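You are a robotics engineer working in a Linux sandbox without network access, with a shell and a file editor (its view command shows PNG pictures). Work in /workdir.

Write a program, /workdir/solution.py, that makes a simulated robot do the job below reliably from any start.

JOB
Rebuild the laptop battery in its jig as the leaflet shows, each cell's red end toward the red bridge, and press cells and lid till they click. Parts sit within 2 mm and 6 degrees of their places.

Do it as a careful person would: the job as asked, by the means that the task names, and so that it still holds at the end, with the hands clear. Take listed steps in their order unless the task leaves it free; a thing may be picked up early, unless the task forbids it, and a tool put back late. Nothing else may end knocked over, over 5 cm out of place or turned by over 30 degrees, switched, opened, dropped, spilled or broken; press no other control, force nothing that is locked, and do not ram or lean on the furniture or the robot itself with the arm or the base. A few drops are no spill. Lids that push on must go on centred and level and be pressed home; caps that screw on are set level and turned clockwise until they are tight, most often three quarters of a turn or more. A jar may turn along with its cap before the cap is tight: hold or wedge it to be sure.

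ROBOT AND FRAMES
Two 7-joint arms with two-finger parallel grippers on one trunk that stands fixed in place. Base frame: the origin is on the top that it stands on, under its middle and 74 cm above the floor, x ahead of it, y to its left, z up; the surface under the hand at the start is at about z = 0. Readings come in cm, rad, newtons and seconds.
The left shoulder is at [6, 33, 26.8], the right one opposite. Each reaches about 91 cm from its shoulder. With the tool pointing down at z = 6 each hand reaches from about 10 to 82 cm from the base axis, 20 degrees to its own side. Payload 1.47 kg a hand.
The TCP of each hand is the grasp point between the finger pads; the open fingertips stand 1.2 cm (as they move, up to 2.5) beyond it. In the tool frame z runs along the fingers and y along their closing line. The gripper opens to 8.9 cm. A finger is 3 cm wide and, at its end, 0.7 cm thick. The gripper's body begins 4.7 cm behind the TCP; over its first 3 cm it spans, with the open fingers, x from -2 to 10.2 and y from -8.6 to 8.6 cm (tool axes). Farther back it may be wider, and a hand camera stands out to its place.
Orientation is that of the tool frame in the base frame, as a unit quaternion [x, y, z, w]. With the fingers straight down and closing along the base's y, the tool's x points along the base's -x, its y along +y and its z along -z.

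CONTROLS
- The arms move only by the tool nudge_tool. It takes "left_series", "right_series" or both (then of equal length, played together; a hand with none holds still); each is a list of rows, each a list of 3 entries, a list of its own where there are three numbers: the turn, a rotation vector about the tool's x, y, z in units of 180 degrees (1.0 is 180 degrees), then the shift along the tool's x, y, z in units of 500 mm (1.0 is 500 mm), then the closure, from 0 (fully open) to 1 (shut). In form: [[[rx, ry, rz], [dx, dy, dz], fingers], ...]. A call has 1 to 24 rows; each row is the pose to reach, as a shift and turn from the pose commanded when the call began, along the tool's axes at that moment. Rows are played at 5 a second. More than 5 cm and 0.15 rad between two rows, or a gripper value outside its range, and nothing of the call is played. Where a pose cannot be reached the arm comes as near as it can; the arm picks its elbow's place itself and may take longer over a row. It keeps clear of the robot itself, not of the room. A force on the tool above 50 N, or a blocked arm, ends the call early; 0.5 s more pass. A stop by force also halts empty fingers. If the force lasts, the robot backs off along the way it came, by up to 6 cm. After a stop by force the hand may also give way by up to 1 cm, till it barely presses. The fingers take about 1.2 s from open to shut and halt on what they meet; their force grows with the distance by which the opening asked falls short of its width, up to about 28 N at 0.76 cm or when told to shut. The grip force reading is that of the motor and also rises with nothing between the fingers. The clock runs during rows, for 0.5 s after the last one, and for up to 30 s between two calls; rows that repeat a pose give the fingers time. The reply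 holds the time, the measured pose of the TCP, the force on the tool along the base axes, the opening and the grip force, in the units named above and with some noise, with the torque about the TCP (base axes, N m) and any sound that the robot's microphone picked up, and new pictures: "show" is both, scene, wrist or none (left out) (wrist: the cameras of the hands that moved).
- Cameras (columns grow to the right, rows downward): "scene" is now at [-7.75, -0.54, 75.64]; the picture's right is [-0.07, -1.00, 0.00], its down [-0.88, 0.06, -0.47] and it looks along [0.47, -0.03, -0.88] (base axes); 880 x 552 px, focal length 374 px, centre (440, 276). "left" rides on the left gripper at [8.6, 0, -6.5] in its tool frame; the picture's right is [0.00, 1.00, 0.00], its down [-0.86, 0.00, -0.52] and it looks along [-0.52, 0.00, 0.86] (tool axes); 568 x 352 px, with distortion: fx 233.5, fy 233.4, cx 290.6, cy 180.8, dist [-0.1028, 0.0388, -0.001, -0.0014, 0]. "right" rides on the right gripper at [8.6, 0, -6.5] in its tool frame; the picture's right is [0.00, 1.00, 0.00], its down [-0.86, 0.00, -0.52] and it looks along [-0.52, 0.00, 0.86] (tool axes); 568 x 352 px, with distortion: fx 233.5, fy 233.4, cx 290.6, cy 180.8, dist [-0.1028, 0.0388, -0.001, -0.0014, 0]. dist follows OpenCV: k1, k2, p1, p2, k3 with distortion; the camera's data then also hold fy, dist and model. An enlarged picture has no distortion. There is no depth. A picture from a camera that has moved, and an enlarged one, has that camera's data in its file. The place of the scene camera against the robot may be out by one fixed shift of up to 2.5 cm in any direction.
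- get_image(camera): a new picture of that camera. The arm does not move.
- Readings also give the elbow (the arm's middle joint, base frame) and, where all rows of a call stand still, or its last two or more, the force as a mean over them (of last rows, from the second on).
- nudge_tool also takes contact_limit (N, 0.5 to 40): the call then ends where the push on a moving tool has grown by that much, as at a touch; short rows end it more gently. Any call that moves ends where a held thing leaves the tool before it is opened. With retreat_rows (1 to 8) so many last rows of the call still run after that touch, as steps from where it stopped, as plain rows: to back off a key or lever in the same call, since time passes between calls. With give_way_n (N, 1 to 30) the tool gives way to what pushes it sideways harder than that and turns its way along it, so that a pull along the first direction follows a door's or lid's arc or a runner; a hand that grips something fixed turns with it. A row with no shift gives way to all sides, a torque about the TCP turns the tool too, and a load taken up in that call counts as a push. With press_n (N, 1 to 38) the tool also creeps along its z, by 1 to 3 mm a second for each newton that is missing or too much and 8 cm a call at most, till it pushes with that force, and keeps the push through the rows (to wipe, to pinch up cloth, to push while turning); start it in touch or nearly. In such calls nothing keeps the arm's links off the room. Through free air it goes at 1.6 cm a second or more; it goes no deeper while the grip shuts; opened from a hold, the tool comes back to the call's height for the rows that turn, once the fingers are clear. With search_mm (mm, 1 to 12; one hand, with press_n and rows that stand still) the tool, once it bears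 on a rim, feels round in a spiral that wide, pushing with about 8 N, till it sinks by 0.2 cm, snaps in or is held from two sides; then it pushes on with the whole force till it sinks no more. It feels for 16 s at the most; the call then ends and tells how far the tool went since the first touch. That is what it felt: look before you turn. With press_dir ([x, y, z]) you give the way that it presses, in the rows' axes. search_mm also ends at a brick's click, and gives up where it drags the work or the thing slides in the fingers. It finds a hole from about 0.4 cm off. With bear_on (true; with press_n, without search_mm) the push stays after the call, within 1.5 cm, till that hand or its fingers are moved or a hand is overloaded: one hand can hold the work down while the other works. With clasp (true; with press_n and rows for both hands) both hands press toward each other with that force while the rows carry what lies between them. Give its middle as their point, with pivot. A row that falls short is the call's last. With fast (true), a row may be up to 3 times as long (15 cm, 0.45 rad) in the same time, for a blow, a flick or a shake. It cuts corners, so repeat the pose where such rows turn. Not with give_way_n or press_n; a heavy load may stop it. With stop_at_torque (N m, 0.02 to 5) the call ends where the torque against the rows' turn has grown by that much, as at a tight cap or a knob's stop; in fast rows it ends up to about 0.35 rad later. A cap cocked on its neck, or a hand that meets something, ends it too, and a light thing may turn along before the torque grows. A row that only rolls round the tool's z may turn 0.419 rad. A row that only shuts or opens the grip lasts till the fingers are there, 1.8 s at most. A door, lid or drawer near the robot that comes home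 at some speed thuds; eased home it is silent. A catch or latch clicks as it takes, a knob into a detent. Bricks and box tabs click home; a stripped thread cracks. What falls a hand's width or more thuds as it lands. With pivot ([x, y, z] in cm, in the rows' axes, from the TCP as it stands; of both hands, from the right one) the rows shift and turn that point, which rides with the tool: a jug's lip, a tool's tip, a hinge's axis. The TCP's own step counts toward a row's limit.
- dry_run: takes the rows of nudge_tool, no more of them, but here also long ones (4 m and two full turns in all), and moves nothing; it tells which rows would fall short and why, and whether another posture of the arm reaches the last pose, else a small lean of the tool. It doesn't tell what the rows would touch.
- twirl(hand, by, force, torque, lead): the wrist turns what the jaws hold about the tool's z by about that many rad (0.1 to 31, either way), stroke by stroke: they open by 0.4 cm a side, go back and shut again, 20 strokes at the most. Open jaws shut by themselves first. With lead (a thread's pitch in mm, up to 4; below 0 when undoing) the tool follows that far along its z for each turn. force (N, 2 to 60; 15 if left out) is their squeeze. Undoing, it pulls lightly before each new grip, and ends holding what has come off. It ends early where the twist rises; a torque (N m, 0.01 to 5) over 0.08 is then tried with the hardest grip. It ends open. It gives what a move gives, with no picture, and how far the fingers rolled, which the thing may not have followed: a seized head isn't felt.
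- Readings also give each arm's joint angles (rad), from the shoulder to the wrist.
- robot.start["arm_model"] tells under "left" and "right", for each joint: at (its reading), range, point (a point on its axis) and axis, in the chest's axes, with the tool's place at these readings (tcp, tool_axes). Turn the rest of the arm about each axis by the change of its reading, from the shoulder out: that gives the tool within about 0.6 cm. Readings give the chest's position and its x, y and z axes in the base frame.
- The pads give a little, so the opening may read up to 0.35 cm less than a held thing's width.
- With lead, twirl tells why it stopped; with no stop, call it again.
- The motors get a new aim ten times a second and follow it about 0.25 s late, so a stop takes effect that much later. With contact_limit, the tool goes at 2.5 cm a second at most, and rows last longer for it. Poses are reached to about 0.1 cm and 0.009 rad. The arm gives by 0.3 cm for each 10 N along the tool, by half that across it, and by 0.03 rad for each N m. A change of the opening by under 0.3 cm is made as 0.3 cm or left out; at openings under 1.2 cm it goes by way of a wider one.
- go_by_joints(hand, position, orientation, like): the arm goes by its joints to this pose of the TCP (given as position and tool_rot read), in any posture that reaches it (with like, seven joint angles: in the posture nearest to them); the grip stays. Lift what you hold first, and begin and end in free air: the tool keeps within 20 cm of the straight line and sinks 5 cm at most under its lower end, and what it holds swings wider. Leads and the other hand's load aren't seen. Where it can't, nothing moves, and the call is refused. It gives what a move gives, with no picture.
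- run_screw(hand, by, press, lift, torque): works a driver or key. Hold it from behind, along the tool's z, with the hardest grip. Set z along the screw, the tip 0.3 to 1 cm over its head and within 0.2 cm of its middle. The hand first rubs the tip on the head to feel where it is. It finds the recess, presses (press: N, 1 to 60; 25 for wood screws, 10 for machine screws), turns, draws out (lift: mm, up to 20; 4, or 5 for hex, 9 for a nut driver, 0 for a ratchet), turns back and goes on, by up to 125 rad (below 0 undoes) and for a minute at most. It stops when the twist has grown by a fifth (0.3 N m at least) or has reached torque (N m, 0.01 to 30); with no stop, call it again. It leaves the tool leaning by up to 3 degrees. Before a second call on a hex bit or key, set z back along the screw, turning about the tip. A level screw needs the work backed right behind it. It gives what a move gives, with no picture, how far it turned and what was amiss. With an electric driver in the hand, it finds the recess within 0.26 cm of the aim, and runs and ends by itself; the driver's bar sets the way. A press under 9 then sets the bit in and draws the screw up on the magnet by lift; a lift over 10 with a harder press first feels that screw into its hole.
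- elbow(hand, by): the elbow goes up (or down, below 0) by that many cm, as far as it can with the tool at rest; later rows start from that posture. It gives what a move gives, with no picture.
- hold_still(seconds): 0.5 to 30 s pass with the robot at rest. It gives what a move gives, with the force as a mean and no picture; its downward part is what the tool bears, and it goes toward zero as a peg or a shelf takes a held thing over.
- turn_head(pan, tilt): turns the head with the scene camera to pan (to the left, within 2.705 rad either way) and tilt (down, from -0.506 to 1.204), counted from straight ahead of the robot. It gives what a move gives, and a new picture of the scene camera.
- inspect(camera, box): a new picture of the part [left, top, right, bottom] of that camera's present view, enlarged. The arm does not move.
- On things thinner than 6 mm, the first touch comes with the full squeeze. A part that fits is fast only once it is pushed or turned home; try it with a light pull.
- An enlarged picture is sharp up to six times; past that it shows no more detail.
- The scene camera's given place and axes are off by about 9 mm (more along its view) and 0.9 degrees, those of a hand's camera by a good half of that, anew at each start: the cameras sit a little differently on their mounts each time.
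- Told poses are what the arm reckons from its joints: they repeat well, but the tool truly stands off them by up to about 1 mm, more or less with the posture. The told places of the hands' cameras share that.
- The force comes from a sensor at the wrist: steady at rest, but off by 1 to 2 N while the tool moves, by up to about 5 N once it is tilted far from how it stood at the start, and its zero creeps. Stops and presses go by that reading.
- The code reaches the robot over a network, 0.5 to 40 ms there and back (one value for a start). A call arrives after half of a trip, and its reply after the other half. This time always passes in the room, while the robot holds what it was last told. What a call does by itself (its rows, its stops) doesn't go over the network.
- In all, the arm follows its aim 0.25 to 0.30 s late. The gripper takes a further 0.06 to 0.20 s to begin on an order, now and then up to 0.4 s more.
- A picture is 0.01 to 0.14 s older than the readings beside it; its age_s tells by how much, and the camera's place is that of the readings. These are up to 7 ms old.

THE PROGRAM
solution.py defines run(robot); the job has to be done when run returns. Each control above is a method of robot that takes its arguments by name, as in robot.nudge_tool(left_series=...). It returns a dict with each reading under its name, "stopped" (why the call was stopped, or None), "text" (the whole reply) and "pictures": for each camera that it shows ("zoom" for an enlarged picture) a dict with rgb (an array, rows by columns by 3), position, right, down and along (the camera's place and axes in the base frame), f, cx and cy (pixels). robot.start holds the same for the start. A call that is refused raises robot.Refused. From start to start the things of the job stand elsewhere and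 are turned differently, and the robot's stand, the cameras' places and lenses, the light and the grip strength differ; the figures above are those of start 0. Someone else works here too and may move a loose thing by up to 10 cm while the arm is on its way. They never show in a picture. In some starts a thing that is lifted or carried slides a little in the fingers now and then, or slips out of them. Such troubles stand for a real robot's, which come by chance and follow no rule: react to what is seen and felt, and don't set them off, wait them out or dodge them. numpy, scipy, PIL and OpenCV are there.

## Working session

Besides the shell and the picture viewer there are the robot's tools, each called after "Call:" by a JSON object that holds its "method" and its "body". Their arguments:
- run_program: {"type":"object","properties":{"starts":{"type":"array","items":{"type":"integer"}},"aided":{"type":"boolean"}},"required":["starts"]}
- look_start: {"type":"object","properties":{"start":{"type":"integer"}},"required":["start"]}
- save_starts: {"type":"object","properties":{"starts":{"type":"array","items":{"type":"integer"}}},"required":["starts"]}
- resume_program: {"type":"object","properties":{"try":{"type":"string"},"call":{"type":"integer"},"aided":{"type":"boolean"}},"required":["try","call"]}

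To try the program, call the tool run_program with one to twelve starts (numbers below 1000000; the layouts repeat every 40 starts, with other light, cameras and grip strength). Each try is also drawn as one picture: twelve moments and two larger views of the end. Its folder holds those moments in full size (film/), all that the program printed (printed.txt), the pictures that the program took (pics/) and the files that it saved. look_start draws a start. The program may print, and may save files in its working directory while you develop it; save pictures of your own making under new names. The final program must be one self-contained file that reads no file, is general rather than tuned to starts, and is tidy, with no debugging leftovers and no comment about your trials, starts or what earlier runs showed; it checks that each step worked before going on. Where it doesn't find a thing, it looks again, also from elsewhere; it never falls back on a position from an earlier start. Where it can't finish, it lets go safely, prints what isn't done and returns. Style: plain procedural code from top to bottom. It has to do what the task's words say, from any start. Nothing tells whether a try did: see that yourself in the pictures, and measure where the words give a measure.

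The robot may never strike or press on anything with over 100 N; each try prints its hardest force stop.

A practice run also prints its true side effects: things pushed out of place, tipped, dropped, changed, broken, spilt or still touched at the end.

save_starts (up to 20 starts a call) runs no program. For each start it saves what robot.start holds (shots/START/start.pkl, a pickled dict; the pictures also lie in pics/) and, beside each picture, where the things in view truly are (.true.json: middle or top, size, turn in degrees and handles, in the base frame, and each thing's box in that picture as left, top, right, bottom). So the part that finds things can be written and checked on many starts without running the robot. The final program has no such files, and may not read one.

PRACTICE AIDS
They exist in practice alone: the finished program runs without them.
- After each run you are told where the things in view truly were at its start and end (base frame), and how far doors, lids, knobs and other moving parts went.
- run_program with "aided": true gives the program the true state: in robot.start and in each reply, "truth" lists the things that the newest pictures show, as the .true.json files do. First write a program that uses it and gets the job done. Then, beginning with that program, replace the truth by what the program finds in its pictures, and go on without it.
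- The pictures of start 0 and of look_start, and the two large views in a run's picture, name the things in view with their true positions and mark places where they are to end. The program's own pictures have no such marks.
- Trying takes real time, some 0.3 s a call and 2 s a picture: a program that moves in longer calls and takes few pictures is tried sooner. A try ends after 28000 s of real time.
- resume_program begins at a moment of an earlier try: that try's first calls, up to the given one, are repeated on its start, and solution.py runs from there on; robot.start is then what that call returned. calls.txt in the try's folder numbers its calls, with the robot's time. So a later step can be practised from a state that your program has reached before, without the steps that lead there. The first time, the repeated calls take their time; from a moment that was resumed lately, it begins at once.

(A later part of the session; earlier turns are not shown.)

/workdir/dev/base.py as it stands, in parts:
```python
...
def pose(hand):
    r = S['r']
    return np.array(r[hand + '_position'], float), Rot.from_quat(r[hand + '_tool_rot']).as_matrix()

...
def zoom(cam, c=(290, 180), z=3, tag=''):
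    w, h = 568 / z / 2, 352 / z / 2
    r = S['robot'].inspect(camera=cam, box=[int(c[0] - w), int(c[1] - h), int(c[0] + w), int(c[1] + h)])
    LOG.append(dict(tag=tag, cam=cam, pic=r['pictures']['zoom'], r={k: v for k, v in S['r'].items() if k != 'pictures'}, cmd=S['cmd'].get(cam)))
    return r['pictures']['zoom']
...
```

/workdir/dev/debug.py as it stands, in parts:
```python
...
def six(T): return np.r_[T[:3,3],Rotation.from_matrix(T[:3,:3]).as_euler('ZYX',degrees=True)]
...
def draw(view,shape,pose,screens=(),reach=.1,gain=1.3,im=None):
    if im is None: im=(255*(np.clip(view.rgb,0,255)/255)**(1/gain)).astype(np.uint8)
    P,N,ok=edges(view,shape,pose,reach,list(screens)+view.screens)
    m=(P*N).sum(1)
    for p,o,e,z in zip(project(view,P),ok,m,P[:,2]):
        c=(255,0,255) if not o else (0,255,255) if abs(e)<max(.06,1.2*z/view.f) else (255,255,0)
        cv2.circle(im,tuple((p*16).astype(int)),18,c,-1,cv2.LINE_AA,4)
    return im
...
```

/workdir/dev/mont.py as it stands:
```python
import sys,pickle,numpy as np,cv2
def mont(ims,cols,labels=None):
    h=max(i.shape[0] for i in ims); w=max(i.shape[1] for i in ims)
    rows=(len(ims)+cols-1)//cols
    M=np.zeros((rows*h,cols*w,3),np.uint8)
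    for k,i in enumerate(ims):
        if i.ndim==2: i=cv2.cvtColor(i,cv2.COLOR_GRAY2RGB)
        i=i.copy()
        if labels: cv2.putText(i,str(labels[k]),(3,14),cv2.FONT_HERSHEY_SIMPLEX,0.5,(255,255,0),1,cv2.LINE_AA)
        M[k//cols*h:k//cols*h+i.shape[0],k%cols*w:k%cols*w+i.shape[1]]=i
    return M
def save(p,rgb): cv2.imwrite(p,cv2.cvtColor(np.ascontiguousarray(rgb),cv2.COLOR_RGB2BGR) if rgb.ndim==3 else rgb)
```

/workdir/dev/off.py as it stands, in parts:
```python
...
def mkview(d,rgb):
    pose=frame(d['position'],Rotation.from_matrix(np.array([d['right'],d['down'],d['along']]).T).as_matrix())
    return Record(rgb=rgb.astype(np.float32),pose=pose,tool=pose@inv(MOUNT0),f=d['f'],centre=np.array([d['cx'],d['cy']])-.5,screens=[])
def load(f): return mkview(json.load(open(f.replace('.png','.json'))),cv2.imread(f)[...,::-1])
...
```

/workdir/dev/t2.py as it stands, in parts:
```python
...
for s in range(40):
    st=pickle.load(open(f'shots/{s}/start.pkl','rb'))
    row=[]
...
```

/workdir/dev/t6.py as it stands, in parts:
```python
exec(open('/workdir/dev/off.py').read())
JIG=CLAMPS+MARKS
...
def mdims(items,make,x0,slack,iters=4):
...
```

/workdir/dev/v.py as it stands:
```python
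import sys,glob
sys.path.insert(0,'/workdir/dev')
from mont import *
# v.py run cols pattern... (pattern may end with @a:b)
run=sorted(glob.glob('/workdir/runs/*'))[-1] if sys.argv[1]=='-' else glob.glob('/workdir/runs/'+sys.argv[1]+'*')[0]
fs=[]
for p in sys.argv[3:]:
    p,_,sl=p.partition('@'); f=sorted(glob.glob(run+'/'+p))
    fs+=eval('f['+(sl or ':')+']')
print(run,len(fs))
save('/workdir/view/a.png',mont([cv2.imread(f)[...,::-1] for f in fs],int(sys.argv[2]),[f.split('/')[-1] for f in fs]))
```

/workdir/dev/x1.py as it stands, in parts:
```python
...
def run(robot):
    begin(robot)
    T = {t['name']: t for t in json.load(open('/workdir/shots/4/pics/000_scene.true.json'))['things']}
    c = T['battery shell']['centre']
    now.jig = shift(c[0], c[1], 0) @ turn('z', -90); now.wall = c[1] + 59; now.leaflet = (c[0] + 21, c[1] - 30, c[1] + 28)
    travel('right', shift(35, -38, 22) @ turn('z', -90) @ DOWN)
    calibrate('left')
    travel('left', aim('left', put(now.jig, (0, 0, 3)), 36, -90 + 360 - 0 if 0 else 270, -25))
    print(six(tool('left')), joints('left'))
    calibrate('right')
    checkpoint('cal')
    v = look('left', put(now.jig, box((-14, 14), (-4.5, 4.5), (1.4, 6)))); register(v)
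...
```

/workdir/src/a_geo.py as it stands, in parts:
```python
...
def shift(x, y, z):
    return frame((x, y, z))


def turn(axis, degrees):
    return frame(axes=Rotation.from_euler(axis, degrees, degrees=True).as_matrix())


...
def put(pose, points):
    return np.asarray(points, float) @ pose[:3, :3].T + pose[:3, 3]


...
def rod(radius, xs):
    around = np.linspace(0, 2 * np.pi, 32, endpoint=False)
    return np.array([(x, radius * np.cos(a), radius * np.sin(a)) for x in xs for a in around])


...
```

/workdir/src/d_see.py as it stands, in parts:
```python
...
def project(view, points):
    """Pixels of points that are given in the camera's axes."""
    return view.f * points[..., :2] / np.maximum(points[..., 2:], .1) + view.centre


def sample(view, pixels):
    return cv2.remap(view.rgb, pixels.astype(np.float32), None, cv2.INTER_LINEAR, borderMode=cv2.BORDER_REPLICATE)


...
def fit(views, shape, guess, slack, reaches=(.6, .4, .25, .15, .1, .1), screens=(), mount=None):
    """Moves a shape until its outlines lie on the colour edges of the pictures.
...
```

View /workdir/view/a.png

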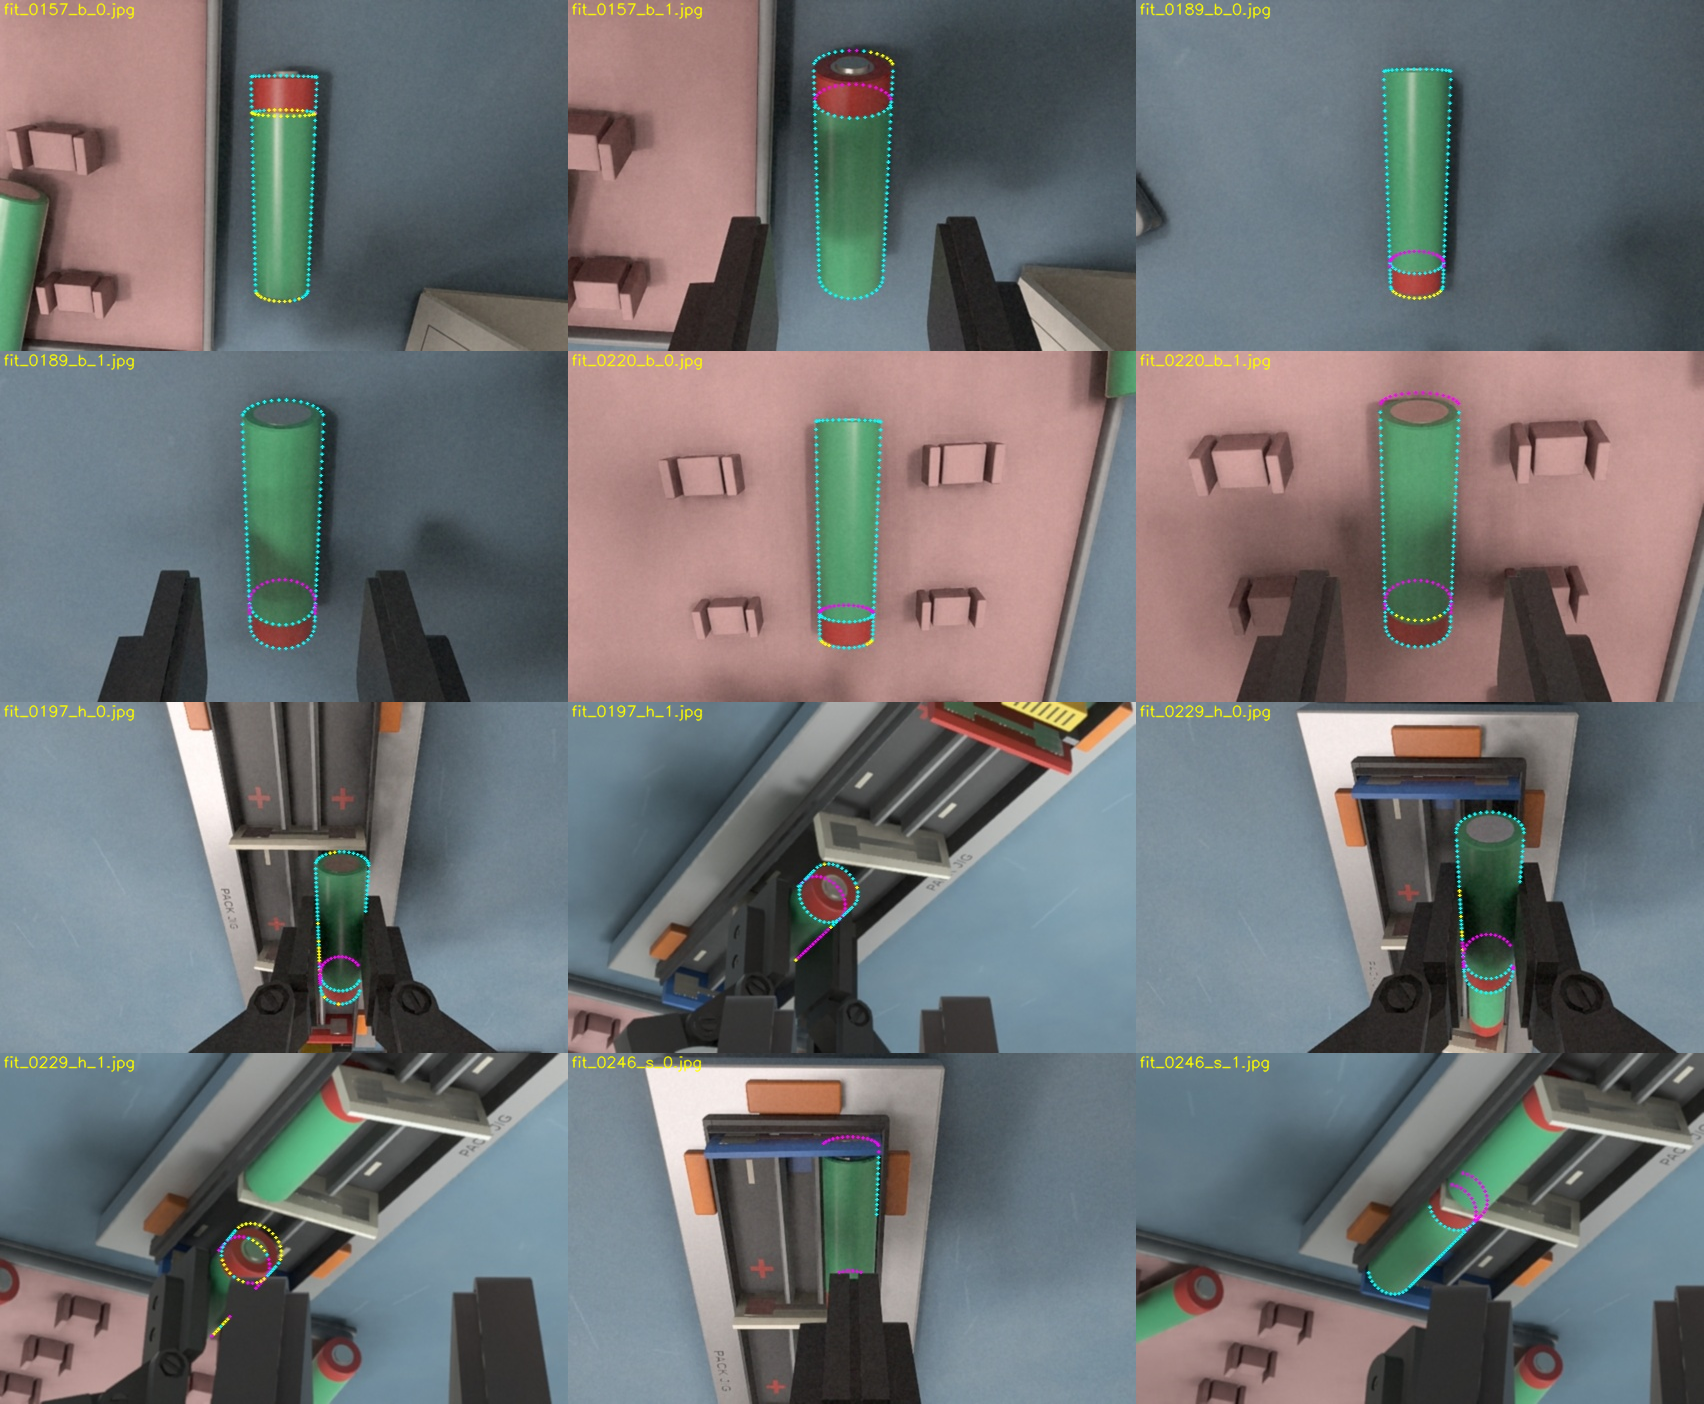

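```bash
cd /workdir && python3 dev/v.py - 3 'fit*_h_*jpg@0:2' 'fit*_s_*jpg@0:4'; grep -n -i "heard" runs/012_start4/calls.log; grep -A28 "^#16[0-1] " runs/012_start4/calls.log | grep -v "right_\|chest\|head\|elbow"| head -40
```

```text
/workdir/runs/012_start4 6
1020:heard: snap
1580:heard: snap
#160 nudge_tool {'left_series': array([0., 0., 0., 0., 0., 0., 1.])}
clock: 170.7
left_position: [47.99, 18.63, 3.52]
left_tool_rot: [0.676, 0.737, 0.004, -0.003]
left_contact_force: [0.4, 0.1, 1.5]
left_mean force: [-0.29, -0.01, 1.42]
left_moment: [-0.01, 0.01, 0.0]
left_finger_gap: 1.68
left_grip_force: 28.2
left_joint angles: [0.239, 0.265, 0.091, 2.342, -0.063, 0.538, 2.035]
left joints allow a turn about the tool's z of: [5.76, -1.745]
#161 nudge_tool {'left_series': array([-0.   ,  0.   ,  0.   ,  0.035, -0.   , -5.003,  1.   ])}
clock: 171.6
left_position: [47.99, 18.62, 7.85]
left_tool_rot: [0.676, 0.737, 0.004, -0.003]
left_contact_force: [0.1, 0.0, -0.5]
left_moment: [0.0, 0.03, 0.0]
left_finger_gap: 0.0
left_grip_force: 22.9
left_joint angles: [0.236, 0.157, 0.098, 2.327, -0.038, 0.661, 2.018]
left joints allow a turn about the tool's z of: [5.76, -1.047]
stopped in row 2 (left hand): the held thing left the tool; the commanded pose is now the measured one
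#162 go_by_joints {'hand': 'left', 'position': [43.2715019677195, 2.9592150463010034, 9.606166005453282], 'like': [0.5373216093343616, 0.2190696831419895, 0.14553890194451394, 2.1819259808195266, -0.053149732953021694, 0.7446878580577351, 0.7590000000000106], 'orientation': [0.9997929586224474, 0.02021566669215673, 0.0010088046345339394, -0.0020854309804264506]}
clock: 173.9
left_position: [43.28, 2.86, 9.61]
left_tool_rot: [1.0, 0.019, 0.003, 0.0]
left_contact_force: [0.2, 0.3, -0.3]
left_moment: [-0.05, 0.03, 0.0]
```

View /workdir/view/a.png

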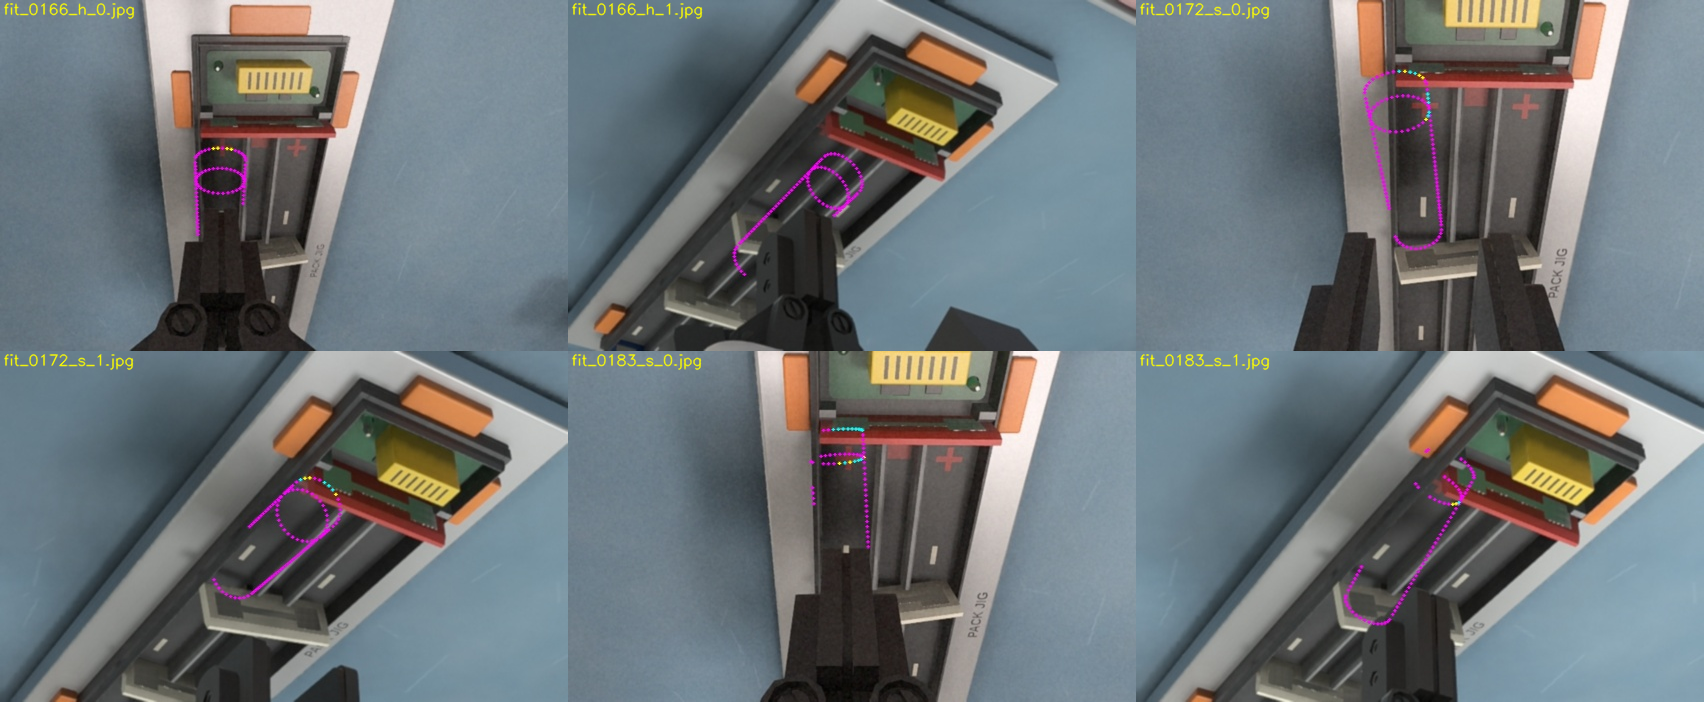

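```bash
cd /workdir && cat > dev/t7.py <<'E'
__name__='x'
exec(open('/workdir/dev/t6.py').read())
n,st=pickle.load(open('runs/012_start4/cp_row.pkl','rb'))
fs=sorted(glob.glob('runs/012_start4/pics/*zoom.png'))
V=[load(f) for f in fs]
for v in V: v.pose=v.pose@inv(st['lens']['left'].mount)@st['mount']['left']
print([ (k,v.pose[:3,3].round(0)) for k,v in enumerate(V) if k%8<2])
items=[(V[0:2],shift(47.9,18.9,.9)@turn('z',95),0),(V[8:10],shift(47.7,39.7,.9)@turn('z',-21),0),(V[16:18],shift(29.7,21.6,1.5)@turn('z',87),0)]
def make(x,c):
    r,a,b,e=x
    return [('green', rod(r, (a, b))), ('red', rod(r, (b, e)))]
x=mdims(items,make,[.92,-3.25,2.2,3.15],[1,1,.01,.001,.001,.2],5)
ims=[]
for vs,T,_ in items:
    T,s=fit(vs,make(x,0),T,[1,1,1,.001,.2,.2]); print(six(T),s); ims+=[draw(v,make(x,0),T) for v in vs]
save('view/a.png',mont(ims,3))
E
python3 dev/t7.py
```

```text
[(0, array([30., 25., 23.])), (1, array([47., 22., 16.])), (8, array([ 49., -36.,  28.])), (9, array([44., 41., 16.])), (16, array([ 49., -36.,  28.])), (17, array([30., 18., 16.])), (24, array([ 49., -36.,  28.]))]
[ 0.904 -3.238  2.259  3.079] 0.008010158880395057
[47.715 18.867  0.888 94.973 -0.491 -0.   ] 0.8923076923076924
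[ 47.677  39.658   0.956 -20.611   1.456   0.   ] 0.8615384615384616
[29.697 21.82   1.475 87.414  1.022  0.   ] 0.8538461538461538
```

```bash
cd /workdir && sed -i 's/V\[0:2\]/V[1:3]/; s/V\[8:10\]/V[9:11]/; s/V\[16:18\]/V[17:19]/' dev/t7.py && python3 dev/t7.py | tail -4
```

```text
[ 0.9   -3.237  2.256  3.081] 0.009377687262818872
[47.724 18.865  0.86  94.972 -0.328 -0.   ] 0.8807692307692307
[ 47.686  39.659   0.928 -20.609   1.973   0.   ] 0.8307692307692308
[29.694 21.839  1.405 87.327  0.524 -0.   ] 0.8192307692307692
```

```bash
cd /workdir && cat > dev/t8.py <<'E'
exec(open('/workdir/dev/off.py').read())
ims=[]
for s in range(40):
    st=pickle.load(open(f'shots/{s}/start.pkl','rb')); p=st['pictures']['scene']; v=mkview(p,p['rgb'])
    T={t['name']:t for t in json.load(open(f'shots/{s}/pics/000_scene.true.json'))['things']}
    c=T['battery shell']['centre']
    X,Y=np.meshgrid(np.arange(c[0]+29,c[0]-25,-.26),np.arange(c[1]+55,c[1]+2,-.26),indexing='ij')
    ims.append(np.clip(sample(v,project(v,put(inv(v.pose),np.stack([X,Y,0*X+1],-1))))*1.2,0,255).astype(np.uint8))
save('view/a.png',mont(ims,8,list(range(40))))
E
python3 dev/t8.py
```

```text
(no output)
```

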